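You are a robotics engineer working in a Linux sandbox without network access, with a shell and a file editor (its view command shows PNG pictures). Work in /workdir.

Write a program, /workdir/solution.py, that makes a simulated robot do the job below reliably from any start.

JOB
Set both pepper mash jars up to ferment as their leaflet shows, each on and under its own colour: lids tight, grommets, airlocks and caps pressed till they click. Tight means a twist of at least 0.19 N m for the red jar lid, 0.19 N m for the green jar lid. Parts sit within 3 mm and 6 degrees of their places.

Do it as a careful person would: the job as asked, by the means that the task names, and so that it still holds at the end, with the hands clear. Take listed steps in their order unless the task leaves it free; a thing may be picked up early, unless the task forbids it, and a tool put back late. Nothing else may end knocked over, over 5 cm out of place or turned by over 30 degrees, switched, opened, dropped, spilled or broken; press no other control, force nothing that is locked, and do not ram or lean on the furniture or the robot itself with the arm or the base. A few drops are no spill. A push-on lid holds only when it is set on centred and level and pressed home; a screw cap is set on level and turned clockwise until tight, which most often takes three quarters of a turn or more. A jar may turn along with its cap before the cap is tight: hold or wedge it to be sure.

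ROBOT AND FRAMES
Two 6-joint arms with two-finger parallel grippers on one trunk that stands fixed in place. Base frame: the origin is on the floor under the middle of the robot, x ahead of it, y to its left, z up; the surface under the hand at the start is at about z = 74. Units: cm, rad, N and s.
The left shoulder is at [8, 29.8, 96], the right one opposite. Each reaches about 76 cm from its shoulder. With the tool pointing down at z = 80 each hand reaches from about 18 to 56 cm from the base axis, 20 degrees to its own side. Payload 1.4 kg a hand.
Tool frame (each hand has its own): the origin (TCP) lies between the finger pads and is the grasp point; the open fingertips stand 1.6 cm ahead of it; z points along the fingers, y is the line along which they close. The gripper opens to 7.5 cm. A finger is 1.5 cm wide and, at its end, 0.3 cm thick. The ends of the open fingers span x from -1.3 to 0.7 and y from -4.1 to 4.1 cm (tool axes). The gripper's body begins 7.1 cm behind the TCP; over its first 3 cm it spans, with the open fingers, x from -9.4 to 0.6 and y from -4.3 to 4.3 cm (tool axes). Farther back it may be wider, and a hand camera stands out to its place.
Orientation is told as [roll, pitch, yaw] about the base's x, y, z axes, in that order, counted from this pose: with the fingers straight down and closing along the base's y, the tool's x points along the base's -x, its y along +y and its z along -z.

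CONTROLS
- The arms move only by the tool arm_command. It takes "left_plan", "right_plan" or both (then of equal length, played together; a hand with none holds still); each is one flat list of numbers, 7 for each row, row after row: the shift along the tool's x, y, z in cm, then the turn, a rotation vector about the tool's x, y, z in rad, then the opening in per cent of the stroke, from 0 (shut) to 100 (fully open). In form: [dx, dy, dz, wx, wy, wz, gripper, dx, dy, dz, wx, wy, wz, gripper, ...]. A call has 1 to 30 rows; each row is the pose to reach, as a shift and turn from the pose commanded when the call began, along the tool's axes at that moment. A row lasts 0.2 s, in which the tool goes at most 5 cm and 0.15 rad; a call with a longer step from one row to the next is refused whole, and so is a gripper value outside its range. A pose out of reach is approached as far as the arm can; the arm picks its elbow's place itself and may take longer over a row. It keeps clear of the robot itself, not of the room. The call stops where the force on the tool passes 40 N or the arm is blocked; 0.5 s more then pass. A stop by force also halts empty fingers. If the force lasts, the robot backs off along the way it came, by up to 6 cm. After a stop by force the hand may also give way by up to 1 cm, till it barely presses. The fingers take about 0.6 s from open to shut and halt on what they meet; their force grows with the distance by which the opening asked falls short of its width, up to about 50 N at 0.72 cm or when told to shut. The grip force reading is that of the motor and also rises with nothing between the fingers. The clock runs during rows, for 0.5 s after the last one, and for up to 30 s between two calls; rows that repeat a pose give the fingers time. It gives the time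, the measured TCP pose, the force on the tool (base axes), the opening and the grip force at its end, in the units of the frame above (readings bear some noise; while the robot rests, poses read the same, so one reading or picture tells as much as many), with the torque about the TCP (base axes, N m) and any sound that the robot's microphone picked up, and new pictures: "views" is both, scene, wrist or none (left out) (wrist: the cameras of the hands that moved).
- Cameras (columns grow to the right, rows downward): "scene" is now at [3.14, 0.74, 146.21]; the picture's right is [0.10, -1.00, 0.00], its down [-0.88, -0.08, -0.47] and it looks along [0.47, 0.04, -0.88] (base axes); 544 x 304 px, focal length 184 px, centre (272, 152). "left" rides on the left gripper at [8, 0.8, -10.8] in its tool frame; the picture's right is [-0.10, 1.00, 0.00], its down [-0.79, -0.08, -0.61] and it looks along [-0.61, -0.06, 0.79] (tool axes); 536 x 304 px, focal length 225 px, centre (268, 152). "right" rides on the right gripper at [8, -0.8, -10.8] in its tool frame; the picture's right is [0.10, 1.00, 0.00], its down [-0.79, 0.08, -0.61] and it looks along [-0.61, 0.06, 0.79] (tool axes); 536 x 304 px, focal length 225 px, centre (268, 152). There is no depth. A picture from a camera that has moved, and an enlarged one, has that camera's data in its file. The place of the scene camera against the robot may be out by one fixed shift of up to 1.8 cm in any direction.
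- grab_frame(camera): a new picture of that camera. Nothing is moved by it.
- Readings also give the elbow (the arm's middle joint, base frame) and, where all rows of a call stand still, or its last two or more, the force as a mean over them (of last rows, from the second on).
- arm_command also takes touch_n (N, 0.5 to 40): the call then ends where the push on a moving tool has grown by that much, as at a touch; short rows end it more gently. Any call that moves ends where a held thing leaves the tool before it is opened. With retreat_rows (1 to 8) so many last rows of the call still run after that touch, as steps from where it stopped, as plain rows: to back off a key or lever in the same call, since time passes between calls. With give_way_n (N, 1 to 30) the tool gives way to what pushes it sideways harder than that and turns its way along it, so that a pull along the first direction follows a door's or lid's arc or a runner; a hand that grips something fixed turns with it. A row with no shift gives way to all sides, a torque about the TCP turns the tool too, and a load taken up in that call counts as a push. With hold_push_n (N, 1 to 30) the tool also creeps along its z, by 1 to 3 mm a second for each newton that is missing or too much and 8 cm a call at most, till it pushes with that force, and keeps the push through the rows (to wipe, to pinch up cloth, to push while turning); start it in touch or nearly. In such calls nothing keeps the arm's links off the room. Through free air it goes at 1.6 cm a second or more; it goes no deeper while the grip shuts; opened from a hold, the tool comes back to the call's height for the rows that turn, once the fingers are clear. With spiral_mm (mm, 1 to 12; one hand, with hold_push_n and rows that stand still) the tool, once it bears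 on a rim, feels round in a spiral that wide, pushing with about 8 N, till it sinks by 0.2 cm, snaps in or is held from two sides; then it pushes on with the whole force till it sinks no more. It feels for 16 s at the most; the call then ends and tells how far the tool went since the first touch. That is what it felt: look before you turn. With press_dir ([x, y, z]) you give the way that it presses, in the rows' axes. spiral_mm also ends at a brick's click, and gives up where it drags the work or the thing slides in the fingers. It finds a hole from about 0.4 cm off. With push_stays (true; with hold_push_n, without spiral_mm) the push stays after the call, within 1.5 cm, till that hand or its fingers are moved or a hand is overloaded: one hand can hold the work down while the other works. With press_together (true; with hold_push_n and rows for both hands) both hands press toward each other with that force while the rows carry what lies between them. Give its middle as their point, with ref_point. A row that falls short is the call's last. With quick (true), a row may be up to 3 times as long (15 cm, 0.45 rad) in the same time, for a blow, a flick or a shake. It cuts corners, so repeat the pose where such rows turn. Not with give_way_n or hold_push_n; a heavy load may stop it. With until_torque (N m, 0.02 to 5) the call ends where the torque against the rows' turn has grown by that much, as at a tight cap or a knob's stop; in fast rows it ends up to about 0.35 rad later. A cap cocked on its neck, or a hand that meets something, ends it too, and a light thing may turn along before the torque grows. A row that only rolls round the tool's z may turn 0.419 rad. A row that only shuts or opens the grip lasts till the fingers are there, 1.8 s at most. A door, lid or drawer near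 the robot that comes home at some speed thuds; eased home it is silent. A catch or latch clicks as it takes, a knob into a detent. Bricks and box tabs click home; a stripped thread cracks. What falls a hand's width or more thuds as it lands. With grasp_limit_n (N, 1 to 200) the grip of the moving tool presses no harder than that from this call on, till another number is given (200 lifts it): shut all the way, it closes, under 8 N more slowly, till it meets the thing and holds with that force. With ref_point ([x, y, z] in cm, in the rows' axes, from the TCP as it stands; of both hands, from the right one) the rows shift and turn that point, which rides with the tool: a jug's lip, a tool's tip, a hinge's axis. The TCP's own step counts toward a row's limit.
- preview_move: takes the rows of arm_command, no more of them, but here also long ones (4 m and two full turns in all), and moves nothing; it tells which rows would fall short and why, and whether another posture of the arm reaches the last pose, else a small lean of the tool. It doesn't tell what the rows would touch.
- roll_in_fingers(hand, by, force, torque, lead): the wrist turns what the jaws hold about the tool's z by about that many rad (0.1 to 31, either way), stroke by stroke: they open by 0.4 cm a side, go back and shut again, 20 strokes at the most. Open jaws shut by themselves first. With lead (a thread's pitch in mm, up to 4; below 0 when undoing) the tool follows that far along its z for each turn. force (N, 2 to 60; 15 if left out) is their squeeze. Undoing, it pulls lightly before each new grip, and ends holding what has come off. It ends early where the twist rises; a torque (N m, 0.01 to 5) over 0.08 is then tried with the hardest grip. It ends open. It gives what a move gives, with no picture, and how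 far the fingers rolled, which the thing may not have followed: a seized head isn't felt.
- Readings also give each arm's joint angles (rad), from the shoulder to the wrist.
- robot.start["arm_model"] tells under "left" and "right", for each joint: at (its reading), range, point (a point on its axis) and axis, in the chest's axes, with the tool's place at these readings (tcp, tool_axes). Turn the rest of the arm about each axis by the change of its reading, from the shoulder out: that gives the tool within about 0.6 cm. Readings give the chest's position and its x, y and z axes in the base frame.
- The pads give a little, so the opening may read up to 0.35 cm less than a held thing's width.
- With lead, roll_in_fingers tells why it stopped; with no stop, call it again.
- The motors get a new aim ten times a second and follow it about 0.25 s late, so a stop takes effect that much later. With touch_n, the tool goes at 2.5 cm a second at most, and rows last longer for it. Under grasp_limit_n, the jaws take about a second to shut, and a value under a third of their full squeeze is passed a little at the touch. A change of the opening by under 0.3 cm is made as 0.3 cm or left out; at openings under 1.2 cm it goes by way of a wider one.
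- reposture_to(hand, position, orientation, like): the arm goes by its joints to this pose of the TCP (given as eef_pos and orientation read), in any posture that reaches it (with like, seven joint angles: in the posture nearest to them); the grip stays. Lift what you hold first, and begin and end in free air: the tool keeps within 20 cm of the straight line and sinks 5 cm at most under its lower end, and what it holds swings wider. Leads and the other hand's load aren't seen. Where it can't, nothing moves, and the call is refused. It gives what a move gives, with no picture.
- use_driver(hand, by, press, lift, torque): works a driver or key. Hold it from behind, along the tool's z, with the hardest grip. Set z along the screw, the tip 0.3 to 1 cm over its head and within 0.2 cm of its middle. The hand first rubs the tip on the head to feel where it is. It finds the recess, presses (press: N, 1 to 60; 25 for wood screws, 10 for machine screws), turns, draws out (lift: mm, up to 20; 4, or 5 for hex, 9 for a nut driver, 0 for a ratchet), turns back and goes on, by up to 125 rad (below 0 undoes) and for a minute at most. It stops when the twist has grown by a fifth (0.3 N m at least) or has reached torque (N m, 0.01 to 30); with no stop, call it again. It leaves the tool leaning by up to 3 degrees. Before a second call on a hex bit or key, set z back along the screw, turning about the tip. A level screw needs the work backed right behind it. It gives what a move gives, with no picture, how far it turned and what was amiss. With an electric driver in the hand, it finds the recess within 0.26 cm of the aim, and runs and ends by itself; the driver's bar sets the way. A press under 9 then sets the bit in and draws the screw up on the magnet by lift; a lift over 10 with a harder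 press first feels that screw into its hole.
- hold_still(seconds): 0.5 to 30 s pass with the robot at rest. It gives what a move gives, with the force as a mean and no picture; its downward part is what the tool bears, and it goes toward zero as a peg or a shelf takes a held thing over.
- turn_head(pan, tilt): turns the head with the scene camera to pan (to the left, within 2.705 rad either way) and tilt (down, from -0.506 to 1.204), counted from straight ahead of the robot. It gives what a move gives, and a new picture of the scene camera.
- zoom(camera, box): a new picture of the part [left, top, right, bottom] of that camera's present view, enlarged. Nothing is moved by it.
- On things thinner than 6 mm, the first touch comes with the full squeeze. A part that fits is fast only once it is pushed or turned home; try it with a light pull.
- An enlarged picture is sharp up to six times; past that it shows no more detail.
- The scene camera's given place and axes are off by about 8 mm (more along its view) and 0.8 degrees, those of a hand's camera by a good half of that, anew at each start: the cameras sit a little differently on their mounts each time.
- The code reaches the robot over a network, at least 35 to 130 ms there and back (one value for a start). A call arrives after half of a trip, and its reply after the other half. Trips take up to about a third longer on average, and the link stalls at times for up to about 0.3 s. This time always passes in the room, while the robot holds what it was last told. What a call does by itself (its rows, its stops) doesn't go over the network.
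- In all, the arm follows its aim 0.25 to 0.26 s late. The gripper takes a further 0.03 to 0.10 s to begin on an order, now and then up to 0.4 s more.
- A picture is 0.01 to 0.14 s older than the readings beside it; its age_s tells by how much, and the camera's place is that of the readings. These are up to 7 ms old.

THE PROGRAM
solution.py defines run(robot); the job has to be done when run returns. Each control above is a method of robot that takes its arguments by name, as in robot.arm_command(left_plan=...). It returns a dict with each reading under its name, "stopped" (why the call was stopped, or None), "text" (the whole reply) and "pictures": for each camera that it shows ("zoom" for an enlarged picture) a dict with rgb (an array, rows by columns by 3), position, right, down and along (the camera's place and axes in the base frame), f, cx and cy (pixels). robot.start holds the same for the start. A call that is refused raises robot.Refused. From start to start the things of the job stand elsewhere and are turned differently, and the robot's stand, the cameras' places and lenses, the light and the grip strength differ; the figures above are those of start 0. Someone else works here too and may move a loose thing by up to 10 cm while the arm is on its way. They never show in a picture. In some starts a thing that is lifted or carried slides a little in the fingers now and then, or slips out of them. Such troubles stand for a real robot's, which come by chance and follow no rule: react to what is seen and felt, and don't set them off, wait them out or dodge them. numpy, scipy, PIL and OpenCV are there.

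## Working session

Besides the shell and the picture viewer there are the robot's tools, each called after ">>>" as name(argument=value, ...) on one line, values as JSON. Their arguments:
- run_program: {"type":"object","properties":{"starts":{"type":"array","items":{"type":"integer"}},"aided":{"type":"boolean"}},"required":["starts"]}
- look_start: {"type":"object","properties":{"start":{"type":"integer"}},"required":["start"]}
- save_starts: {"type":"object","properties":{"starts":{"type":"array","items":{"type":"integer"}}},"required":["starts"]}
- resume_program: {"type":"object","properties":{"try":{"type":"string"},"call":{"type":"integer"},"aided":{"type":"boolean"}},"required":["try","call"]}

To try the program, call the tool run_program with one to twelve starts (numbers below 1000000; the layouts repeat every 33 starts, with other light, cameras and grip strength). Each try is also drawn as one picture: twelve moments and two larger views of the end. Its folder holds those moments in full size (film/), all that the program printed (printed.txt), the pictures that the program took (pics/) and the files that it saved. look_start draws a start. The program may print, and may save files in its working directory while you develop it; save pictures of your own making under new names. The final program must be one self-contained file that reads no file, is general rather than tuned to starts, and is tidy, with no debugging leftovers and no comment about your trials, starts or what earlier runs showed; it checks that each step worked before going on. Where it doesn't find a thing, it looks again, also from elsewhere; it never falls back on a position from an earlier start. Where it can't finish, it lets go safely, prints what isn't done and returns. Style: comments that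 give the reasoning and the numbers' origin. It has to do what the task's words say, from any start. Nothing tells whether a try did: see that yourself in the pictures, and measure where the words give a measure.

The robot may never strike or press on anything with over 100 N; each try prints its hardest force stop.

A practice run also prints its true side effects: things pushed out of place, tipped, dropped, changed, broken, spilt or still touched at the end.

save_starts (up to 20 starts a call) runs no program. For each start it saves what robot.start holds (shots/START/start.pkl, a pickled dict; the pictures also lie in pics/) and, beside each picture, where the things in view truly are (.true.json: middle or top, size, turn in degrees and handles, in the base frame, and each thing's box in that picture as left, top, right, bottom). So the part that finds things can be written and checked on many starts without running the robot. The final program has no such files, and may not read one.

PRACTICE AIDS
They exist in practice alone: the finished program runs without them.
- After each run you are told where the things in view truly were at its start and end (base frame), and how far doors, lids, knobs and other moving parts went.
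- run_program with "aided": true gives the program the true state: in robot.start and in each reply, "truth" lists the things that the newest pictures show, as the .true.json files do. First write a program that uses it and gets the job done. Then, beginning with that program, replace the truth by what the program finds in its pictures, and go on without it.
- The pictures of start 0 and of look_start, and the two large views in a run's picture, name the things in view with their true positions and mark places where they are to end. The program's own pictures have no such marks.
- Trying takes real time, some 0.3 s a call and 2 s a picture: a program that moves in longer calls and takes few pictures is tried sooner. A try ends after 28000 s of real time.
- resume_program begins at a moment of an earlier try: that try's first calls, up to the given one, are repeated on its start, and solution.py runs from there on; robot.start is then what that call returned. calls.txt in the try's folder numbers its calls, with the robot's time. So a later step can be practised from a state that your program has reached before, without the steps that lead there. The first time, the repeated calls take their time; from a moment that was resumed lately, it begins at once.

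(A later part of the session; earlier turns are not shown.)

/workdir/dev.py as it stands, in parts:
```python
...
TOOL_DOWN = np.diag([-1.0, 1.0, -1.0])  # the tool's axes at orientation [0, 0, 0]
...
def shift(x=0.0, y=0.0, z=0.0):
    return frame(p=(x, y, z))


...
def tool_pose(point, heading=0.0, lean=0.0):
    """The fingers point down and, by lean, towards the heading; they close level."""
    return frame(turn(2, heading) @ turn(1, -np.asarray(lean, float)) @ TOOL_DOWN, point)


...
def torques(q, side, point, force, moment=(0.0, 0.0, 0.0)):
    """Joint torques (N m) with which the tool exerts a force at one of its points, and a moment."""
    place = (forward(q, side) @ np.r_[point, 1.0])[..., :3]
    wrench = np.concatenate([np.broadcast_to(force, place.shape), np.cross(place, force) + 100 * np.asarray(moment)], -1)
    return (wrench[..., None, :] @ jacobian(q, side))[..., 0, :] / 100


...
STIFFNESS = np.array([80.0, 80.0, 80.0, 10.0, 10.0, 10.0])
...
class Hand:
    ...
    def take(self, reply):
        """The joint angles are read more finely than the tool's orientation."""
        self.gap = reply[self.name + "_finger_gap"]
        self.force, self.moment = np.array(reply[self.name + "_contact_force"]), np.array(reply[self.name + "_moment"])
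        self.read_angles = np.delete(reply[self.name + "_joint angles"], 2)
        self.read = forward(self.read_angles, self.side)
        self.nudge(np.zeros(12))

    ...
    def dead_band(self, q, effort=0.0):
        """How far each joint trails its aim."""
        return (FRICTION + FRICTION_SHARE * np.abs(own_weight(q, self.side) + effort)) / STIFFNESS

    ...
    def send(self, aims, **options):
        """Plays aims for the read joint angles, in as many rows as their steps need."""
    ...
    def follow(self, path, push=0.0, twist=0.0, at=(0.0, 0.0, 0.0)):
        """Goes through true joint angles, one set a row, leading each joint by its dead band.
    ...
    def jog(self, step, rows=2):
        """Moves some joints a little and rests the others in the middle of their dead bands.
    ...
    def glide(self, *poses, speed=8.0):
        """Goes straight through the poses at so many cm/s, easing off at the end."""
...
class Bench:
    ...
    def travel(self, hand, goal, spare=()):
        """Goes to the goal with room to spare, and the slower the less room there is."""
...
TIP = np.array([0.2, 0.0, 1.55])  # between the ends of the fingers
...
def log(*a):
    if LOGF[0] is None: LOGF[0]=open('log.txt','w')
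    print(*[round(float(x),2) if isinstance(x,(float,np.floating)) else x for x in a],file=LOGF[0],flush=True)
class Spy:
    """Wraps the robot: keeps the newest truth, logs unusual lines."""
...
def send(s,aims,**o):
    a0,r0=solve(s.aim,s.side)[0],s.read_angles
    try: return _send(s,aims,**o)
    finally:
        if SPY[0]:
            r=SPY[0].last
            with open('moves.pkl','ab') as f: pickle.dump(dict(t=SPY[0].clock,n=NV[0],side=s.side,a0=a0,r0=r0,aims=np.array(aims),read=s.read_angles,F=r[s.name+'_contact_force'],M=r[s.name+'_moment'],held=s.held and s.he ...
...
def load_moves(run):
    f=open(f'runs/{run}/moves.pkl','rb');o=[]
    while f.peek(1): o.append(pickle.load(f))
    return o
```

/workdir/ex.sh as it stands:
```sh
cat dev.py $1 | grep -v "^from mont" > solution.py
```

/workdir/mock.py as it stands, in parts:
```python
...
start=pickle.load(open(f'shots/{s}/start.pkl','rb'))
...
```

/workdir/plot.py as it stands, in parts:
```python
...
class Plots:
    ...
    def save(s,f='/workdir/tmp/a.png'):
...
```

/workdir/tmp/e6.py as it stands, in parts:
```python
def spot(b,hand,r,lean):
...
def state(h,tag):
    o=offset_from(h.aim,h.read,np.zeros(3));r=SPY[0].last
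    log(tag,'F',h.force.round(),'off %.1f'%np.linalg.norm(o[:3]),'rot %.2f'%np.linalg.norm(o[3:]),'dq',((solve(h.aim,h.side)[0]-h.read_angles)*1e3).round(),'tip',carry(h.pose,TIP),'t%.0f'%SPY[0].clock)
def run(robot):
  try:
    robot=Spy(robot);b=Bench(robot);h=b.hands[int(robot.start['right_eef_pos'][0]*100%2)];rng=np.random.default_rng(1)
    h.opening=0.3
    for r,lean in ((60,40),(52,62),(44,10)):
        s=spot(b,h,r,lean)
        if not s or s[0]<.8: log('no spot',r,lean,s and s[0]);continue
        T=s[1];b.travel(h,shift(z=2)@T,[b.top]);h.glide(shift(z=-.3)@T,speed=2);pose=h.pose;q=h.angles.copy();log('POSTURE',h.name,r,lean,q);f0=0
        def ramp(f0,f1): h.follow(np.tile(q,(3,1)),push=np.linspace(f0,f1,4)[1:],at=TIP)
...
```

```bash
cd /workdir && for s in 4 5 13; do grep -E "^POST|pulse|BLOCKED|no spot|before" runs/019_start$s/log.txt | cut -c1-150; done; cat > tmp/jp.py <<'E'
import numpy as np,glob
np.set_printoptions(precision=1,suppress=True,linewidth=200)
for f in sorted(glob.glob('runs/019_*/jog.npy')):
    R=np.load(f)[:70];print(f,'idle drift',np.array([R[R[:,0]!=j,4+j].mean() for j in range(6)])*1e3,'rms',np.array([R[R[:,0]!=j,4+j].std() for j in range(6)])*1e3)
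    for j in range(6):
        e=R[R[:,0]==j];s=np.sign(e[:,1]);d=(e[:,4+j])*1e3
        A=np.c_[e[:,1]*1e3,s,s*e[:,2]*1e3,np.ones(len(s))];c=np.linalg.lstsq(A,d,rcond=None)[0]
        print('  j%d n%d band %.1f  gain,dir,c,const'%(j+1,len(e),e[:,3].mean()*1e3),c.round(2).tolist(),'sd %.1f'%(d-A@c).std())
E
./py tmp/jp.py
```

```text
POSTURE right 60 40
  before F [-3. -1.  8.] off 2.0 rot 0.01 dq [  1.  38.  11. -44.  -8.   5.] tip [ 65.35 -22.82  74.49] t24
 pulse 15 calls 1 2.8s F [-7. -1.  2.] off 0.1 rot 0.00 dq [ 0.  2.  1. -5. -1.  0.] tip [ 65.32 -22.85  74.57] t27
  before F [-1. -0.  5.] off 2.0 rot 0.03 dq [ -2.  29.   8. -10.   5.   0.] tip [ 65.92 -22.78  74.4 ] t29
 pulse 22 calls 1 3.2s F [2. 1. 1.] off 0.3 rot 0.00 dq [ -2.  -1.  14. -16.   0.  -2.] tip [ 66.02 -22.76  74.63] t33
  before F [-1. -2.  8.] off 2.0 rot 0.01 dq [ -0.  35.  12. -35.  -1.   6.] tip [ 65.53 -22.83  74.46] t35
 BLOCKED at 28 of 17 rows: stopped in row 9 (right hand): the arm was blocked (hand on something  F [-6. -0.  6.] off 0.0 rot 0.00 dq [ 0.  0. -0. -0.
  before F [-6. -1. 13.] off 1.9 rot 0.03 dq [ -0.  38.  23. -86.  -3.  -0.] tip [ 64.82 -22.95  74.39] t40
 BLOCKED at 34 of 19 rows: stopped in row 9 (right hand): the arm was blocked (hand on something  F [-13.  -2.   9.] off 0.0 rot 0.00 dq [ 0.  0.  0. 
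no spot 66 52 -0.94
POSTURE left 60 40
  before F [-3.  3.  8.] off 2.2 rot 0.01 dq [ -5.  40.  12. -42.  -1.  -7.] tip [ 38.24 -20.49  74.66] t23
 pulse 15 calls 1 3.0s F [ 0. -1. -1.] off 0.2 rot 0.00 dq [-0.  5. -3.  2. -0. -0.] tip [ 38.26 -20.53  74.87] t26
  before F [-4.  6.  7.] off 2.2 rot 0.01 dq [  4.  38.  14. -38.   5.   7.] tip [ 38.49 -20.47  74.67] t29
 pulse 22 calls 1 3.2s F [ 1. -1.  2.] off 0.1 rot 0.00 dq [ 0. -0.  7. -9. -3.  0.] tip [ 38.56 -20.47  74.8 ] t32
  before F [-3.  6.  7.] off 2.3 rot 0.02 dq [  2.  36.  18. -37.  -3.  -5.] tip [ 38.57 -20.56  74.7 ] t35
 BLOCKED at 28 of 17 rows: stopped in row 9 (left hand): the arm was blocked (hand on something o F [-3.  3.  4.] off 0.0 rot 0.00 dq [0. 0. 0. 0. 0. 
  before F [-1.  2. 11.] off 2.1 rot 0.02 dq [  0.  43.  19. -86.   3.  -0.] tip [ 37.98 -19.84  74.53] t39
 BLOCKED at 34 of 19 rows: stopped in row 9 (left hand): the arm was blocked (hand on something o F [-6.  9.  8.] off 0.0 rot 0.00 dq [ 0. -0.  0. -0.
no spot 66 52 -0.94
POSTURE left 60 40
  before F [-8.  0.  4.] off 1.1 rot 0.01 dq [  6.  26.  -4. -28.   9.   3.] tip [66.01 32.48 74.17] t22
 pulse 15 calls 1 2.8s F [-0. -0. -0.] off 0.2 rot 0.00 dq [ 4.  2. -2.  2.  1.  2.] tip [66.03 32.48 74.24] t25
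  before F [-9.  0.  4.] off 1.2 rot 0.01 dq [  3.  26.  -7. -10.  -6.  -0.] tip [66.24 32.46 74.23] t27
 pulse 22 calls 1 3.2s F [0. 0. 1.] off 0.2 rot 0.00 dq [ 4.  0.  3. -6.  0.  0.] tip [66.21 32.46 74.26] t30
  before F [-10.  -1.   5.] off 1.0 rot 0.01 dq [  4.  24.  -2. -28.  -4.   2.] tip [66.04 32.43 74.12] t33
 BLOCKED at 28 of 17 rows: stopped in row 9 (left hand): the arm was blocked (hand on something o F [-7.  0.  5.] off 0.0 rot 0.00 dq [ 0.  0. -0. -0.
  before F [-7. -0.  9.] off 1.6 rot 0.03 dq [  2.  28.  26. -79.  -1.  -4.] tip [65.24 32.43 74.  ] t37
 BLOCKED at 34 of 19 rows: stopped in row 9 (left hand): the arm was blocked (hand on something o F [-10.  -1.   8.] off 0.0 rot 0.00 dq [ 0. -0.  0. 
no spot 66 52 -0.94
runs/019_start13/jog.npy idle drift [-0.6  9.6 -8.7 11.9 -5.5 -0.6] rms [ 1.5 22.7 42.2 32.7  4.   1.1]
  j1 n7 band 3.5  gain,dir,c,const [0.53, -0.68, 0.4, -1.15] sd 2.2
  j2 n14 band 17.2  gain,dir,c,const [-0.58, 2.85, -0.15, 14.83] sd 27.7
  j3 n14 band 9.2  gain,dir,c,const [-4.83, 32.19, 2.94, -18.93] sd 39.9
  j4 n14 band 8.6  gain,dir,c,const [-3.32, 26.88, -0.52, 12.54] sd 26.3
  j5 n14 band 6.4  gain,dir,c,const [0.26, 4.5, 0.25, -7.99] sd 3.4
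  j6 n7 band 5.5  gain,dir,c,const [0.7, 0.94, 0.09, -0.67] sd 1.2
runs/019_start4/jog.npy idle drift [-0.1  8.9 -5.6 11.7  0.2 -0.3] rms [ 1.1 23.3 42.9 31.5  1.1  0.8]
  j1 n7 band 3.5  gain,dir,c,const [1.05, -2.88, 0.26, -3.21] sd 0.7
  j2 n14 band 17.7  gain,dir,c,const [3.98, -4.68, -2.77, 20.89] sd 32.8
  j3 n14 band 9.1  gain,dir,c,const [-2.58, -3.34, 8.08, -27.8] sd 36.6
  j4 n14 band 9.1  gain,dir,c,const [0.59, 34.07, -4.74, 8.28] sd 29.5
  j5 n14 band 6.1  gain,dir,c,const [0.48, 0.33, 0.84, 2.09] sd 1.1
  j6 n7 band 5.5  gain,dir,c,const [0.72, -1.15, 0.54, -1.04] sd 0.5
runs/019_start5/jog.npy idle drift [ 1.3  8.5 -4.3 12.   7.1  1.2] rms [ 4.4 32.  66.8 40.6  9.1  2.3]
  j1 n7 band 3.5  gain,dir,c,const [1.49, -0.81, 1.9, -1.4] sd 4.1
  j2 n14 band 17.5  gain,dir,c,const [-0.21, 2.11, 1.69, 6.89] sd 14.9
  j3 n14 band 9.1  gain,dir,c,const [0.1, -52.35, 7.54, 14.91] sd 34.9
  j4 n14 band 9.4  gain,dir,c,const [-3.34, 27.08, -1.28, 2.4] sd 26.2
  j5 n14 band 8.1  gain,dir,c,const [1.14, -4.58, 0.96, 9.57] sd 6.3
  j6 n7 band 5.5  gain,dir,c,const [0.31, 4.08, -0.06, 2.55] sd 0.9
```

```bash
cd /workdir && cat > tmp/wr.py <<'E'
from dev import *
import glob
for run,tmax in (('017_start4',280),('017_start5',330),('017_start8',220),('019_start4',37)):
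    E=[]
    for m in load_moves(run):
        if m['t']>tmax: break
        lag=m['aims'][-1]-m['read'];t=torques(m['read'],m['side'],np.zeros(3),-np.array(m['F']),-np.array(m['M']))
        E.append(np.r_[lag,t/STIFFNESS]*1e3)
    E=np.array(E);print(run,len(E),'res mean',(E[:,6:]-E[:,:6]).mean(0),'sd',(E[:,6:]-E[:,:6]).std(0),'gain',[round(np.polyfit(E[:,j],E[:,6+j],1)[0],2) for j in range(6)])
E
./py tmp/wr.py
```

```text
017_start4 175 res mean [ -0.52  -2.39   1.62 -18.49  -4.33   1.08] sd [  4.2   20.65  16.15 140.72  13.93  11.27] gain [np.float64(0.55), np.float64(0.76), np.float64(1.09), np.float64(0.18), np.float64(0.46), np.float64(1.45)]
017_start5 218 res mean [-0.14  0.22  3.98 -2.66  2.32 -0.12] sd [ 4.69 14.15 10.79 90.35 16.13  9.95] gain [np.float64(0.32), np.float64(0.84), np.float64(1.1), np.float64(0.45), np.float64(0.68), np.float64(1.17)]
017_start8 141 res mean [-1.42  0.8   1.58 -5.2  -2.72  1.8 ] sd [  4.66  21.56  19.44 145.99  15.09   9.77] gain [np.float64(0.55), np.float64(0.7), np.float64(1.0), np.float64(0.75), np.float64(0.02), np.float64(1.21)]
019_start4 10 res mean [ 0.88  7.69 -1.17 11.2   1.99 -0.93] sd [ 4.83  9.12 13.46 63.18 12.25  6.87] gain [np.float64(0.02), np.float64(0.93), np.float64(0.67), np.float64(-1.05), np.float64(1.59), np.float64(1.22)]
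```

```bash
cd /workdir && python3 - <<'E'
s=open('tmp/e6.py').read()
i=s.index('def run(')
open('tmp/e8.py','w').write(s[:i]+'''def bias(h):
    r=h.read_angles;L=[]
    for s in (1,-1,1,-1):
        a=r+s*(h.dead_band(r)+.012);h.send(np.array([a]));L.append(a-h.read_angles)
    h.send(np.array([r]));return (np.mean(L,0)*1e3).round()
def run(robot):
  try:
    robot=Spy(robot);b=Bench(robot);h=b.hands[int(robot.start['right_eef_pos'][0]*100%2)];rng=np.random.default_rng(int(robot.start['left_eef_pos'][0]*100))
    h.opening=0.3
    b.travel(h,tool_pose((rng.uniform(45,58),22*h.side,95),0,.6));R=[];home=h.read_angles
    for k in range(120):
        j=[0,1,2,3,4,3,2,1,4,5][k%10];r=h.read_angles;d=np.zeros(6);d[j]=rng.choice([-1,1])*rng.uniform(.001,.014)
        if abs(r[j]+d[j]-home[j])>.04 and (r-home)[j]*d[j]>0: d=-d
        c=rng.choice([-.002,.002,.005,.008]);band=h.dead_band(r)
        h.send(np.array([r+d+np.sign(d)*(band+c),r+d]));R.append((j,d[j],c,band[j],*(h.read_angles-r)))
    np.save('jog.npy',R)
    s=spot(b,h,60,40);T=s[1];b.travel(h,shift(z=3)@T,[b.top]);log('bias',bias(h))
    for f,n,hold in ((26,5,2),(30,6,1),(30,6,2),(24,6,4),(18,4,8),(14,3,16)):
        h.glide(shift(z=.1)@T,speed=2);q=h.angles.copy();F=np.r_[np.linspace(0,f,n+1)[1:],[f]*hold,np.linspace(f,0,n+1)[1:]];c=robot.calls;t=robot.clock
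        state(h,'  before');bl=False
        try: h.follow(np.tile(q,(len(F),1)),push=F,at=TIP);state(h,' pulse %d %d %d %.1fs'%(f,n,hold,robot.clock-t))
        except Overload as e:
            state(h,' BLOCKED at %d %d %d: %s'%(f,n,hold,str(e)[:40]));bl=True;t=robot.clock
            P=h.read.copy();r=robot.reposture_to(hand=h.name,position=P[:3,3].tolist(),orientation=Rotation.from_matrix(P[:3,:3]@TOOL_DOWN).as_euler('xyz').tolist(),like=robot.last[h.name+'_joint angles'])
            h.take(r);h.aim=P;state(h,'  resync %.1fs'%(robot.clock-t));log([l for l in r['text'].split('\\n') if not l.startswith(('left','right','chest','head','clock'))][:4])
        h.glide(shift(z=3)@T,speed=3)
        if bl: log('bias',bias(h))
  except Exception: log(__import__('traceback').format_exc())
''')
E
sh ex.sh tmp/e8.py && ./py mock.py 4 2>&1 | tail -3; grep -v heard /tmp/mock/log.txt | tail -2
```

```text
sim 185 s, 10 pictures, real 12 s
  before F [0 0 0] off 1.2 rot 0.01 dq [ -0.  17.   8. -14.  -1.   0.] tip [ 65.5  -22.83  73.99] t178
 pulse 14 3 16 5.0s F [0 0 0] off 0.0 rot 0.00 dq [-0.  0. -0.  0.  0. -0.] tip [ 65.5  -22.83  73.99] t183
```

>>> run_program(starts=[4,5,13], aided=true)

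```text
start 4: the program ran to its end; ended at 206 s after 169 calls; force stops 0; side effects: none; picture: runs/020_start4/film.png
truly, at the start (base frame, cm): jar stand middle [53.9, 3.6, 75.6], turned -91.0 degrees; red mash jar middle [58.1, 24.0, 78.6], turned -89.0 degrees; glass weight middle [32.5, 24.5, 75.1], turned -92.0 degrees; white airlock bell middle [40.3, 8.4, 75.5], turned -103.0 degrees; green mash jar middle [46.6, -14.6, 78.6], turned -70.0 degrees; glass weight middle [30.2, -12.6, 75.1], turned -148.0 degrees; white airlock bell middle [37.1, -11.7, 75.5], turned 173.0 degrees; red jar lid middle [46.3, 23.6, 74.9], turned -33.0 degrees; red grommet middle [44.1, 2.6, 74.8], turned 3.0 degrees; red airlock middle [45.8, 34.7, 75.7], turned 129.0 degrees; red airlock cap middle [28.4, 38.1, 74.8], turned -49.0 degrees; green jar lid middle [39.9, -5.0, 74.9], turned 89.0 degrees; green grommet middle [35.3, 1.8, 74.8], turned -1.0 degrees; green airlock middle [28.8, -20.3, 75.7], turned 127.0 degrees; green airlock cap middle [28.9, 5.7, 74.8], turned 93.0 degrees; airlock rack middle [54.0, 33.5, 75.2], turned -90.0 degrees
truly, at the end (base frame, cm): jar stand middle [53.9, 3.6, 75.6], turned -91.0 degrees; red mash jar middle [58.1, 24.0, 78.6], turned -89.0 degrees; glass weight middle [32.5, 24.5, 75.1], turned -92.0 degrees; white airlock bell middle [40.3, 8.4, 75.5], turned -103.0 degrees; green mash jar middle [46.6, -14.6, 78.6], turned -70.0 degrees; glass weight middle [30.2, -12.6, 75.1], turned -148.0 degrees; white airlock bell middle [37.1, -11.7, 75.5], turned 173.0 degrees; red jar lid middle [46.3, 23.6, 74.9], turned -33.0 degrees; red grommet middle [44.1, 2.6, 74.8], turned 3.0 degrees; red airlock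 middle [45.8, 34.7, 75.7], turned 129.0 degrees; red airlock cap middle [28.4, 38.1, 74.8], turned -49.0 degrees; green jar lid middle [39.9, -5.0, 74.9], turned 89.0 degrees; green grommet middle [35.3, 1.8, 74.8], turned -1.0 degrees; green airlock middle [28.8, -20.3, 75.7], turned 127.0 degrees; green airlock cap middle [28.9, 5.7, 74.8], turned 93.0 degrees; airlock rack middle [54.0, -23.5, 75.2], turned -90.0 degrees

start 5: the program ran to its end; ended at 204 s after 164 calls; force stops 0; side effects: none; picture: runs/020_start5/film.png
truly, at the start (base frame, cm): jar stand middle [49.4, 4.4, 75.6], turned -93.0 degrees; red mash jar middle [38.7, 36.0, 78.6], turned -115.0 degrees; glass weight middle [46.9, 25.9, 75.1], turned -129.0 degrees; white airlock bell middle [67.8, 27.1, 75.5], turned 179.0 degrees; green mash jar middle [49.8, -12.9, 78.6], turned -93.0 degrees; glass weight middle [42.0, -21.9, 75.1], turned 88.0 degrees; white airlock bell middle [31.3, -10.8, 75.5], turned 45.0 degrees; red jar lid middle [33.5, 24.7, 74.9], turned 87.0 degrees; red grommet middle [38.4, 17.7, 74.8], turned -166.0 degrees; red airlock middle [59.3, 13.5, 75.7], turned 121.0 degrees; red airlock cap middle [36.1, 9.7, 74.8], turned 129.0 degrees; green jar lid middle [41.0, -13.3, 74.9], turned 115.0 degrees; green grommet middle [36.7, -5.6, 74.8], turned -80.0 degrees; green airlock middle [48.9, -19.4, 75.7], turned 159.0 degrees; green airlock cap middle [32.0, -19.9, 74.8], turned -68.0 degrees; airlock rack middle [54.0, 33.5, 75.2], turned -90.0 degrees
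truly, at the end (base frame, cm): jar stand middle [49.4, 4.4, 75.6], turned -93.0 degrees; red mash jar middle [38.7, 36.0, 78.6], turned -115.0 degrees; glass weight middle [46.9, 25.9, 75.1], turned -129.0 degrees; white airlock bell middle [67.8, 27.1, 75.5], turned 179.0 degrees; green mash jar middle [49.8, -12.9, 78.6], turned -93.0 degrees; glass weight middle [42.0, -21.9, 75.1], turned 88.0 degrees; white airlock bell middle [31.3, -10.8, 75.5], turned 45.0 degrees; red jar lid middle [33.5, 24.7, 74.9], turned 87.0 degrees; red grommet middle [38.4, 17.7, 74.8], turned -166.0 degrees; red airlock middle [59.3, 13.5, 75.7], turned 121.0 degrees; red airlock cap middle [36.1, 9.7, 74.8], turned 129.0 degrees; green jar lid middle [41.0, -13.3, 74.9], turned 115.0 degrees; green grommet middle [36.7, -5.6, 74.8], turned -80.0 degrees; green airlock middle [48.9, -19.4, 75.7], turned 159.0 degrees; green airlock cap middle [32.0, -19.9, 74.8], turned -68.0 degrees; airlock rack middle [54.0, -23.5, 75.2], turned -90.0 degrees

start 13: the program ran to its end; ended at 200 s after 164 calls; force stops 0; side effects: none; picture: runs/020_start13/film.png
truly, at the start (base frame, cm): jar stand middle [57.9, 4.7, 75.6], turned -97.0 degrees; red mash jar middle [52.8, 22.0, 78.6], turned -11.0 degrees; glass weight middle [50.6, 36.7, 75.1], turned 22.0 degrees; white airlock bell middle [48.1, 4.6, 75.5], turned 7.0 degrees; green mash jar middle [67.7, -21.9, 78.6], turned -137.0 degrees; glass weight middle [51.4, -21.8, 75.1], turned -122.0 degrees; white airlock bell middle [60.7, -10.7, 75.5], turned 1.0 degrees; red jar lid middle [61.9, 25.5, 74.9], turned 72.0 degrees; red grommet middle [45.1, 33.0, 74.8], turned 172.0 degrees; red airlock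 middle [38.2, 40.6, 75.7], turned 123.0 degrees; red airlock cap middle [37.6, 28.6, 74.8], turned 135.0 degrees; green jar lid middle [43.4, 14.3, 74.9], turned 53.0 degrees; green grommet middle [38.6, -3.9, 74.8], turned 94.0 degrees; green airlock middle [41.7, -23.5, 75.7], turned 90.0 degrees; green airlock cap middle [51.9, -11.8, 74.8], turned -127.0 degrees; airlock rack middle [59.0, 33.5, 75.2], turned -90.0 degrees
truly, at the end (base frame, cm): jar stand middle [57.9, 4.7, 75.6], turned -97.0 degrees; red mash jar middle [52.8, 22.0, 78.6], turned -11.0 degrees; glass weight middle [50.6, 36.7, 75.1], turned 22.0 degrees; white airlock bell middle [48.1, 4.6, 75.5], turned 7.0 degrees; green mash jar middle [67.7, -21.9, 78.6], turned -137.0 degrees; glass weight middle [51.4, -21.8, 75.1], turned -122.0 degrees; white airlock bell middle [60.7, -10.7, 75.5], turned 1.0 degrees; red jar lid middle [61.9, 25.5, 74.9], turned 72.0 degrees; red grommet middle [45.1, 33.0, 74.8], turned 172.0 degrees; red airlock middle [38.2, 40.6, 75.7], turned 123.0 degrees; red airlock cap middle [37.6, 28.6, 74.8], turned 135.0 degrees; green jar lid middle [43.4, 14.3, 74.9], turned 53.0 degrees; green grommet middle [38.6, -3.9, 74.8], turned 94.0 degrees; green airlock middle [41.7, -23.5, 75.7], turned 90.0 degrees; green airlock cap middle [51.9, -11.8, 74.8], turned -127.0 degrees; airlock rack middle [59.0, 33.5, 75.2], turned -90.0 degrees
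```

```bash
cd /workdir && for s in 4 5 13; do grep -vE "before|STOP" runs/020_start$s/log.txt | cut -c1-140; done; sed -i 's/019_/020_/; s/\[:70\]//' tmp/jp.py; ./py tmp/jp.py
```

```text
bias [ 2. -6. -0. -1.  1.  2.]
 pulse 26 5 2 3.7s F [-4. -1.  1.] off 0.2 rot 0.00 dq [ 2.  4. -5.  5.  0. -1.] tip [ 65.58 -22.99  74.59] t155
 BLOCKED at 30 6 1: stopped in row 8 (right hand): the arm w F [-6. -1.  5.] off 0.0 rot 0.00 dq [ 0. -0.  0.  0.  0.  0.] tip [ 65.36 -22.7
  resync 0.8s F [ 2. -1.  0.] off 0.2 rot 0.00 dq [ 0.  2.  4. -3. -2.  0.] tip [ 65.48 -22.76  74.64] t162
['stops so far: 1']
bias [ 2. -3. -1. -2.  3.  2.]
 BLOCKED at 30 6 2: stopped in row 8 (right hand): the arm w F [-9. -1.  5.] off 0.0 rot 0.00 dq [ 0. -0. -0.  0.  0.  0.] tip [ 65.54 -22.8
  resync 0.8s F [-4. -0.  2.] off 0.2 rot 0.00 dq [ 0.  2.  4. -4.  0.  0.] tip [ 65.63 -22.86  74.64] t174
['stops so far: 2']
bias [ 1. -5.  5. -7.  1. -2.]
 pulse 24 6 4 3.8s F [ 2. -1.  2.] off 0.2 rot 0.01 dq [ 3.  6. -8.  7.  2.  2.] tip [ 65.73 -22.94  74.67] t187
 pulse 18 4 8 3.8s F [-0.  0.  0.] off 0.2 rot 0.00 dq [ 0.  2.  5. -8. -2. -2.] tip [ 65.32 -22.88  74.61] t195
 pulse 14 3 16 5.0s F [-1.  0.  1.] off 0.1 rot 0.00 dq [ 0.  3. -9.  7.  2.  0.] tip [ 65.23 -22.8   74.48] t204
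bias [-2. -2. -2.  1. -0. -3.]
 pulse 26 5 2 3.7s F [-2.  4.  1.] off 0.1 rot 0.00 dq [ 0. -0.  2. -2.  2.  0.] tip [ 38.43 -20.7   74.82] t154
 BLOCKED at 30 6 1: stopped in row 8 (left hand): the arm wa F [-3.  4.  4.] off 0.0 rot 0.00 dq [ 0.  0. -0.  0.  0.  0.] tip [ 38.22 -20.4
  resync 0.9s F [-0.  2.  1.] off 0.2 rot 0.00 dq [ 0.  2.  2. -1. -2.  0.] tip [ 38.3  -20.46  74.82] t161
['stops so far: 1']
bias [ 2. -2. -6.  3.  3.  2.]
 BLOCKED at 30 6 2: stopped in row 8 (left hand): the arm wa F [-4.  6.  7.] off 0.0 rot 0.00 dq [ 0.  0. -0.  0.  0. -0.] tip [ 38.58 -20.6
  resync 0.8s F [ 4. -5.  0.] off 0.2 rot 0.00 dq [ 0.  2.  2. -2.  0. -1.] tip [ 38.61 -20.66  74.81] t173
['stops so far: 2']
bias [ 1.  4. -9.  2.  1.  0.]
 pulse 24 6 4 3.8s F [-0.  0.  1.] off 0.2 rot 0.00 dq [ 2.  1. -2.  1. -2. -0.] tip [ 38.34 -20.22  74.73] t186
 pulse 18 4 8 3.8s F [-5.  7.  2.] off 0.1 rot 0.01 dq [  2.  -2.   7. -10.   2.   2.] tip [ 38.33 -20.34  74.76] t194
 pulse 14 3 16 5.0s F [-1.  2.  2.] off 0.2 rot 0.00 dq [-2. -0.  4. -2.  2.  0.] tip [ 38.4  -20.45  74.78] t202
bias [ 0. -2. -8.  0. -1. -3.]
 pulse 26 5 2 3.5s F [-2.  1.  2.] off 0.1 rot 0.01 dq [  0.   7. -16.  19.  -2.   2.] tip [65.92 32.51 74.22] t149
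 BLOCKED at 30 6 1: stopped in row 9 (left hand): the arm wa F [-6.  0.  6.] off 0.0 rot 0.00 dq [ 0. -0.  0. -0.  0.  0.] tip [65.92 32.5  
  resync 0.7s F [1. 1. 2.] off 0.3 rot 0.00 dq [ 0.  4.  2. -4.  0.  0.] tip [65.99 32.5  74.28] t156
['stops so far: 1']
bias [-1.  1. -4.  4. -2. -2.]
 BLOCKED at 30 6 2: stopped in row 8 (left hand): the arm wa F [-7. -0.  5.] off 0.0 rot 0.00 dq [ 0. -0.  0.  0.  0.  0.] tip [65.77 32.52 
  resync 0.8s F [ 6.  0. -0.] off 0.2 rot 0.00 dq [ 0.  3.  3. -5.  0.  0.] tip [65.83 32.53 74.29] t168
['stops so far: 2']
bias [  0.  -0. -11.   4.   2.   0.]
 pulse 24 6 4 3.8s F [ 0. -0.  0.] off 0.1 rot 0.00 dq [ 1. -0.  5. -6.  0. -0.] tip [66.11 32.42 74.29] t181
 pulse 18 4 8 3.9s F [ 3. -0.  1.] off 0.1 rot 0.00 dq [ 0.  2.  0. -2.  2.  0.] tip [65.91 32.39 74.28] t189
 pulse 14 3 16 5.0s F [-7.  0.  1.] off 0.1 rot 0.00 dq [-2. -1.  6. -6. -2.  0.] tip [65.92 32.45 74.24] t198
runs/020_start13/jog.npy idle drift [-0.2 -0.1  0.6 -0.2 -0.1  0. ] rms [1.1 0.8 1.6 1.2 1.  0.7]
  j1 n12 band 3.5  gain,dir,c,const [0.79, -0.69, 0.38, -1.03] sd 0.6
  j2 n24 band 12.9  gain,dir,c,const [0.65, -2.65, 0.66, 1.99] sd 1.3
  j3 n24 band 10.5  gain,dir,c,const [0.24, 1.94, 0.1, 2.45] sd 2.7
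  j4 n24 band 13.1  gain,dir,c,const [0.96, -0.33, 0.82, -0.32] sd 3.8
  j5 n24 band 6.0  gain,dir,c,const [0.74, -0.66, 0.37, 0.05] sd 1.9
  j6 n12 band 5.5  gain,dir,c,const [0.82, -1.09, 0.55, -0.39] sd 1.0
runs/020_start4/jog.npy idle drift [ 0.1  0.1  0.  -0.1 -0.   0. ] rms [1.1 0.8 0.7 0.9 0.6 0.6]
  j1 n12 band 3.5  gain,dir,c,const [0.64, -0.37, 0.23, 0.62] sd 0.9
  j2 n24 band 14.3  gain,dir,c,const [0.54, -1.4, 0.24, 1.65] sd 1.9
  j3 n24 band 10.6  gain,dir,c,const [0.84, -1.77, 0.35, 2.42] sd 3.5
  j4 n24 band 13.3  gain,dir,c,const [1.2, -2.29, 0.53, -0.23] sd 2.5
  j5 n24 band 6.0  gain,dir,c,const [0.78, 0.39, 0.26, -0.35] sd 1.7
  j6 n12 band 5.5  gain,dir,c,const [0.83, -0.72, 0.42, -0.06] sd 1.7
runs/020_start5/jog.npy idle drift [ 0.1  0.   0.1  0.6 -0.1  0. ] rms [1.1 0.7 0.7 1.2 0.9 0.9]
  j1 n12 band 3.5  gain,dir,c,const [0.69, 0.01, 0.27, 0.38] sd 1.1
  j2 n24 band 15.1  gain,dir,c,const [0.42, -1.36, 0.46, 1.01] sd 1.8
  j3 n24 band 10.6  gain,dir,c,const [1.04, -4.49, 0.75, 1.2] sd 3.5
  j4 n24 band 13.1  gain,dir,c,const [0.71, 2.05, 0.68, 1.91] sd 2.9
  j5 n24 band 6.0  gain,dir,c,const [0.79, -1.08, 0.39, -0.71] sd 2.2
  j6 n12 band 5.5  gain,dir,c,const [0.68, -0.75, 0.43, 1.27] sd 1.3
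```

```bash
cd /workdir
for s in 4 5 8 13; do echo start $s; grep -E "twist|yaw" runs/017_start$s/log.txt | awk '/twist/{printf "%s(%s) ",$2,$4} /yaw/{printf "\n   [true z %s tilt %s yaw %s %s]\n",$(NF-9),$(NF-7),$(NF-5),$(NF-4)}' ; done; cat runs/017_start4/printed.txt | head
```

```text
start 4

   [true z 10.40 tilt 1/0 yaw 77 -90]

   [true z 9.10 tilt 1/0 yaw 77 -90]
0.09(8.34) 0.12(8.21) 0.15(8.25) 0.10(8.17) 0.12(8.21) 0.12(8.17) 0.12(8.25) 
   [true z 8.30 tilt 0/0 yaw 0 -92]
0.13(8.18) 0.11(8.10) 0.10(8.18) 0.13(8.04) 0.16(8.04) 0.14(8.10) 0.08(8.11) 
   [true z 8.20 tilt 0/0 yaw -79 -93]
0.14(8.12) 0.11(8.00) 0.15(8.00) 0.12(7.99) 0.14(7.93) 0.11(8.00) 0.15(7.87) 
   [true z 8.10 tilt 0/0 yaw -157 -93]
0.13(7.98) 0.11(7.93) 0.12(7.81) 0.15(7.84) 0.15(7.83) 0.15(7.78) 0.15(7.86) 
   [true z 8.10 tilt 0/0 yaw 125 -93]
0.09(7.99) 0.11(7.95) 0.13(7.98) 0.12(7.86) 0.16(7.83) 0.16(7.84) 0.11(7.81) 
   [true z 8.00 tilt 0/0 yaw 46 -93]
0.16(7.91) 0.63(7.89) 
   [true z 7.90 tilt 0/0 yaw 25 -93]

   [true z 8.00 tilt 0/0 yaw 25 -93]
start 5

   [true z 10.40 tilt 1/0 yaw 136 -95]

   [true z 9.70 tilt 1/0 yaw 137 -95]
0.14(8.27) 0.16(8.30) 0.13(8.22) 0.12(8.18) 0.12(8.13) 0.12(8.16) 0.14(8.15) 0.12(8.18) 0.11(8.12) 
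   [true z 8.30 tilt 0/0 yaw 29 -94]
0.10(8.17) 0.13(8.11) 0.16(8.09) 0.12(8.12) 0.17(8.07) 0.12(8.00) 0.16(8.03) 0.16(8.02) 0.15(8.01) 
   [true z 8.20 tilt 1/1 yaw -80 -95]
0.12(8.08) 0.16(8.08) 0.14(7.95) 0.08(7.95) 0.10(7.91) 0.16(7.86) 0.08(7.87) 0.11(7.93) 0.05(7.87) 
   [true z 8.00 tilt 1/1 yaw 173 -95]
0.14(7.92) 0.16(7.90) 0.15(7.86) 0.14(7.83) 0.14(7.78) 0.13(7.79) 0.16(7.83) 0.12(7.77) 0.19(7.73) 
   [true z 7.90 tilt 1/1 yaw 65 -95]
0.15(7.73) 0.16(7.72) 0.16(7.76) 0.17(7.78) 0.18(7.75) 0.11(7.69) 0.23(7.65) 0.33(7.68) 0.43(7.59) 
   [true z 7.80 tilt 1/1 yaw -41 -95]
0.93(7.92) 
   [true z 7.70 tilt 5/5 yaw -46 -98]

   [true z 7.80 tilt 0/0 yaw -43 -95]
start 8

   [true z 9.90 tilt 1/0 yaw 113 41]

   [true z 9.60 tilt 0/0 yaw 113 41]
0.14(8.22) 0.15(8.10) 0.14(8.07) 0.13(7.97) 0.09(7.98) 
   [true z 8.30 tilt 0/0 yaw 54 40]
0.14(8.15) 0.15(8.23) 0.09(8.08) 0.14(7.98) 0.15(7.97) 
   [true z 8.30 tilt 0/0 yaw -6 39]
0.12(8.08) 0.13(7.96) 0.12(7.95) 0.13(7.91) 0.17(7.87) 
   [true z 8.20 tilt 0/0 yaw -67 39]
0.13(8.00) 0.13(8.03) 0.14(7.94) 0.14(7.94) 0.12(7.91) 
   [true z 8.10 tilt 0/0 yaw -127 38]
0.38(7.99) 0.67(7.92) 
   [true z 8.10 tilt 0/0 yaw -147 31]

   [true z 8.10 tilt 0/0 yaw -146 32]
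start 13

   [true z 10.20 tilt 1/0 yaw 136 -7]

   [true z 9.40 tilt 0/0 yaw 136 -7]
0.15(8.27) 0.14(8.34) 0.11(8.19) 0.14(8.13) 0.11(8.10) 0.19(8.11) 0.10(8.16) 
   [true z 8.30 tilt 0/0 yaw 58 -8]
0.08(8.07) 0.14(8.08) 0.13(7.97) 0.13(7.94) 0.12(7.86) 0.13(7.90) -0.02(8.01) 
   [true z 8.20 tilt 0/0 yaw -20 -8]
0.14(8.03) 0.14(8.00) 0.13(7.99) 0.10(7.88) 0.13(7.90) 0.17(7.85) 0.14(7.87) 
   [true z 8.10 tilt 0/0 yaw -98 -9]
0.20(8.05) 0.10(7.93) 0.13(7.92) 0.13(7.76) 0.18(7.84) 0.09(7.84) 0.19(7.76) 
   [true z 8.10 tilt 0/0 yaw -177 -9]
0.16(7.83) 0.10(7.88) 0.11(7.80) 0.15(7.67) 0.16(7.74) 0.13(7.66) 0.20(7.65) 
   [true z 8.00 tilt 0/0 yaw 105 -9]
0.18(7.81) 0.13(7.76) 0.14(7.66) 0.10(7.70) 0.18(7.66) 0.19(7.55) 0.10(7.63) 
   [true z 7.90 tilt 0/0 yaw 28 -10]
0.17(7.74) 0.08(7.71) 0.10(7.67) 0.17(7.62) 0.33(7.64) 0.54(7.67) 
   [true z 7.80 tilt 0/0 yaw -41 -11]

   [true z 7.80 tilt 0/0 yaw -41 -11]
Traceback (most recent call last):
  File "solution.py", line 1743, in run
    try: fit_part(b,seat);break
         ~~~~~~~~^^^^^^^^
  File "solution.py", line 1608, in fit_part
    work.press(work.bottom, FORCES)
```

```bash
cd /workdir && cat src/f_survey.py; cat tmp/pl.py; cat tmp/mkmaps.py; cat lay.py
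```

```text
# ---------------------------------------------------------------------------
# Finding the table and the things on it
# ---------------------------------------------------------------------------

# Tints as log(red / green) and log(blue / green) less those of the bare table, which takes out
# the light and the camera's cast, and how far a pixel may differ. Measured in scene pictures.
TINTS = {
    "leaflet": (0.13, -0.13, 0.07), "stand": (0.42, -0.5, 0.15), "rack": (0.38, -0.5, 0.13),
    "weight": (-0.01, -0.11, 0.05), "bell": (0.1, -0.08, 0.05), "stem": (0.12, -0.09, 0.05),
    "red jar": (0.56, -0.13, 0.24), "green jar": (-0.05, -0.42, 0.2),
    "red airlock": (0.9, -0.21, 0.35), "green airlock": (-0.38, -0.52, 0.27),
    "red": (1.25, -0.22, 0.25), "green": (-0.64, -0.72, 0.18),
}
# Where a thing shows a tint that isn't simply that of its core: the main tint comes first.
# The labels tell the stand's ends apart, and the white stem those of an airlock.
PATCHES = {
    "jar": [(None, block(0, 0, 2.0, 2.0, 1.0, 5.2))],
    "airlock": [(None, block(0, 0, 0.8, 0.8, 2.8, 6.2)), ("stem", block(0, 0, 0.1, 0.1, 0.3, 1.1))],
    "stand": [(None, block(0, POCKET_Y, 10.5, 3.0, 1.0, 1.0)), ("red", block(-POCKET_X, -4.8, 3.2, 0.1, 1.0, 1.0)),
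              ("green", block(POCKET_X, -4.8, 3.2, 0.1, 1.0, 1.0))],
}
FOUND = 0.3  # the least score of a search that knew nothing of the thing's place


def stitch(tiles):
    """One picture from enlarged parts of one view."""
    cx, cy = max(tile["cx"] for tile in tiles), max(tile["cy"] for tile in tiles)
    corners = np.rint([(cy - tile["cy"], cx - tile["cx"]) for tile in tiles]).astype(int)
    height, width = tiles[0]["rgb"].shape[:2]
    rgb = np.zeros((*(corners.max(0) + (height, width)), 3), np.uint8)
    for (top, left), tile in zip(corners, tiles):
        rgb[top:top + height, left:left + width] = tile["rgb"]
    return dict(tiles[0], rgb=rgb, cx=cx, cy=cy)


def level_grid(low, high, step):
    return np.stack(np.meshgrid(np.arange(low[0], high[0], step), np.arange(low[1], high[1], step),
                                [TABLE_Z], indexing="ij"), -1)[:, :, 0]


def tints(view, low, high):
    """Each pixel's tint against the table, which fills most of the rectangle."""
    logs = np.log(view.smooth + 4)
    tint = logs[..., [0, 2]] - logs[..., [1, 1]]
    pixels = view.project(level_grid(low, high, 0.5))
    shown = view.inside(pixels) & (view.sample(pixels, view.covered) == 0)
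    return tint - np.median(view.sample(pixels, tint)[shown], 0) if shown.any() else tint


def table_extent(view):
    """The low and the high corner of the table top: the patch of one tint ahead of the robot."""
    grid = level_grid((10, -60), (115, 75), 0.25)
    pixels = view.project(grid)
    tint = view.sample(pixels, tints(view, (35, -15), (62, 35)))
    alike = (tint[..., 1] - tint[..., 0] > -0.11) & view.inside(pixels) & (np.abs(tint) < 0.2).all(-1)
    alike = cv2.morphologyEx(alike.astype(np.uint8), cv2.MORPH_OPEN, np.ones((5, 5)))
    _, labels, sizes, _ = cv2.connectedComponentsWithStats(alike)
    top = labels == 1 + np.argmax(sizes[1:, cv2.CC_STAT_AREA])
    rows, columns = (np.flatnonzero(top.sum(axis) > 12) for axis in (1, 0))
    return grid[rows[0], columns[0], :2], grid[rows[-1], columns[-1], :2]


def silhouette(view, thing, grow=0):
    mask = np.zeros((view.height, view.width), np.uint8)
    if view.depth(thing.middle) > thing.shape.size:
        pixels = np.clip(view.project(carry(thing.pose, thing.shape.skin())), -20000, 20000)
        cv2.fillConvexPoly(mask, cv2.convexHull(pixels.astype(np.int32)), 1)
    return cv2.dilate(mask, np.ones((2 * grow + 1, 2 * grow + 1))) > 0


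def resting_poses(kind):
    """The ways in which a thing stands or lies at the start, its middle over the origin."""
    shape = SHAPES[kind]
    yaws = {"stand": np.arange(0, 360, 3), "leaflet": np.arange(-30, 31, 1.5), "rack": np.arange(0, 90, 10),
            "jar": np.arange(0, 90, 7.5), "airlock": np.arange(0, 360, 10)}.get(kind, [0])
    tilt = {"leaflet": np.radians(30), "airlock": np.pi / 2}.get(kind, 0.0)
    poses = frame(turn(2, np.radians(yaws)) @ turn(1, tilt))
    poses[:, :3, 3] = -poses[:, :3, :3] @ shape.middle
    poses[:, 2, 3] = TABLE_Z - (shape.skin() @ poses[0, 2, :3]).min()
    return poses


def seeds(patches, grid, thing):
    """Places for the thing's middle, from a map of how well the table's colours suit it."""
    if thing.kind == "leaflet":
        # It has the tint of the walls, so it is told by the two corners of its foot.
        white = cv2.morphologyEx((patches > 0.3).astype(np.uint8), cv2.MORPH_CLOSE, np.ones((5, 5)))
        white = cv2.morphologyEx(white[12:-12, 12:-12], cv2.MORPH_OPEN, np.ones((3, 21)))
        _, labels, sizes, _ = cv2.connectedComponentsWithStats(white)
        if len(sizes) > 1:
            points = grid[12:-12, 12:-12][labels == 1 + np.argmax(sizes[1:, cv2.CC_STAT_AREA]), :2]
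            a, b = (points[np.argmin(points @ (1, s * 0.5))] for s in (1, -1))
            yield (a + b) / 2 + 7.9 * unit(b - a)[::-1] * (1, -1)
        return
    radius = 0.45 * thing.shape.size / 0.25
    blurred = cv2.GaussianBlur(patches, (0, 0), radius)
    # Strips of wall along the table's edges run on, while the patch of a thing ends.
    peaks = blurred - np.maximum(*(cv2.morphologyEx(blurred, cv2.MORPH_OPEN, np.ones(size)) for size in ((1, 121), (121, 1))))
    for _ in range(2 if thing.kind == "stand" else 10):
        row, column = np.unravel_index(np.argmax(peaks), peaks.shape)
        if peaks[row, column] > 0.05:
            cv2.circle(peaks, (int(column), int(row)), int(2 * radius), 0, -1)
            yield grid[row, column, :2]


def locate(view, tint, extent, thing, known, poses):
    """Looks all over the table for the thing. Gives the score and the pose of the best find."""
    core = thing.pivot + 0.5 * (np.array([thing.shape.low, thing.shape.high]) - thing.pivot)
    patches = []
    for name, box in PATCHES.get(thing.kind, [(None, core)]):
        *wanted, tolerance = TINTS.get(name or thing.name) or TINTS[thing.colour]
        likeness = np.exp(-0.5 * ((tint - np.float32(wanted)) ** 2).sum(-1) / tolerance ** 2) * (view.covered == 0)
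        patches.append((likeness, lattice(*box), 0.5 if name else 0.0))
    free = patches[0][0].copy()
    for other in known:
        free[silhouette(view, other, 2)] *= 0.5 if other.kind == "jar" and thing.kind != "airlock" else 0.0
    height = carry(poses[0], thing.pivot)[2]
    grid = level_grid(extent[0] - 1, extent[1] + 1, 0.25)
    if thing.kind != "leaflet":
        grid[..., 2] = height
    pixels = view.project(grid)
    best, start = (0.0, None), thing.local
    for seed in seeds(view.sample(pixels, free) * view.inside(pixels) * (view.depth(grid) > 3), grid, thing):
        for reach in (min(0.9 * thing.shape.size, 7.0), 1.5):  # once more, as the perspective has changed
            thing.pose = shift(*seed) @ poses[0]
            score, pose, slide = search(view, thing, known, reach, shift(*seed) @ poses, patches)
            seed = view.on_plane(view.project(carry(pose, thing.pivot)) + slide, height)[:2]
            thing.pose = shift(*seed - carry(pose, thing.pivot)[:2]) @ pose
            if score < 0.5 * max(best[0], FOUND):
                break
        points = carry(thing.pose, lattice(*core))
        if score > best[0] and all(other.shape.distance(carry(inverse(other.pose), points)).min() > 0 for other in known):
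            best = (score, thing.pose)
    thing.local = start
    return best
from dev import *
import sys
start=pickle.load(open('shots/0/start.pkl','rb'))
for s,(T,ext) in sorted(pickle.load(open('tmp/maps.pkl','rb')).items()):
    if sys.argv[1:] and str(s) not in sys.argv: continue
    b=fake_bench(start,T,ext);o=[];t0=time.time();got={}
    for kind,hk,z in STEPS:
        for col in ('red','green'):
            ps=[p for p in b.known if p.kind==kind and p.colour in (col,None) and b.loose(p)]
            host=[p for p in b.known if p.kind=='stand'][0] if hk=='stand' else got[hk,col]
            seat=host.pose@(shift(POCKET_X*(1 if col=='green' else -1),POCKET_Y,z) if kind=='jar' else shift(z=z))
            if not ps: p=Thing(b.table,kind,col,np.eye(4),np.zeros(6));b.known.append(p)
            else:
                p=min(ps,key=lambda p:np.linalg.norm(p.middle-seat[:3,3]));tag=''
                for _ in range(3):
                    try: h,g,spot=plan_move(b,p,host,seat)
                    except Trouble: tag+='XXX(%.0f,%.0f)'%tuple(p.middle[:2]);break
                    tag+='%s%d/%d'%(h.name[0].upper(),plan_move.last[1],100*plan_move.last[0])
                    if spot is None: break
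                    p.pose=spot;tag+='>'
                o.append(kind[:2]+' '+tag)
            p.put(host,seat,np.zeros(6));got[kind,col]=p
    print(s,'%.0fs'%(time.time()-t0),', '.join(o),flush=True)
from dev import *
out={}
for name,p,T in pickle.load(open('tmp/scenes.pkl','rb')):
    B=Belief();table=Node(B,None,np.eye(4),np.zeros(6));cam=Node(B,None,camera_pose(p),spread(.01,.8,.7,.01));v=View(p,cam)
    ext=table_extent(v);tint=tints(v,*ext);known=[]
    for k,c in PARTS:
        t=Thing(table,k,c,np.eye(4),spread(.4,.02,.1,4) if k!='leaflet' else spread(1,.1,1,2));sc,P=locate(v,tint,ext,t,known,resting_poses(k))
        if sc>FOUND: t.pose=P;known.append(t)
    fit([v],known,known);out[int(name.split('start')[1])]=([(t.kind,t.colour,t.pose) for t in known],table_extent(v))
pickle.dump(out,open('tmp/maps.pkl','wb'))
import json,pickle,numpy as np
from PIL import Image, ImageDraw
def things(s):
    out=[]
    for c in ('scene','left','right'):
        for t in json.load(open(f'/workdir/shots/{s}/pics/000_{c}.true.json'))['things']:
            if not any(o['name']==t['name'] and o['centre']==t['centre'] for o in out): out.append(t)
    return out
if __name__=='__main__':
    S=4;W=90*S;H=70*S
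    M=Image.new('RGB',(W*5,H*4),'white');d=ImageDraw.Draw(M)
    names=set()
    for s in range(20):
        ox,oy=(s%5)*W,(s//5)*H
        P=lambda x,y:(ox+(55-y)*S,oy+(90-x)*S)
        d.rectangle([ox,oy,ox+W-1,oy+H-1],outline='black');d.text((ox+3,oy+3),str(s),fill='black')
        for t in things(s):
            n=t['name'];names.add((n,tuple(t['size']),t['tilt'],t['centre'][2]))
            col='red' if 'red' in n else 'green' if 'green' in n else 'blue' if 'glass' in n else 'gray' if 'bell' in n else 'brown'
            x,y,_=t['centre'];a=np.radians(t['yaw']);sx,sy,sz=t['size']
            if t['tilt']>45: sx=sz
            if any(k in n for k in('stand','rack','mash')) or t['tilt']>45:
                c,s_=np.cos(a),np.sin(a)
                d.polygon([P(x+c*i*sx/2-s_*j*sy/2,y+s_*i*sx/2+c*j*sy/2) for i,j in((1,1),(1,-1),(-1,-1),(-1,1))],outline=col)
                d.line([P(x,y),P(x+c*sx/2,y+s_*sx/2)],fill=col)
            else:
                p=P(x,y);r=sx/2*S;d.ellipse([p[0]-r,p[1]-r,p[0]+r,p[1]+r],outline=col)
        for y in (30,-30):
            p=P(6,y)
            for r in (55,65): d.arc([p[0]-r*S,p[1]-r*S,p[0]+r*S,p[1]+r*S],250,290,fill='orange')
    M.save('tmp/a.png')
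    for n in sorted(names): print(n)
```

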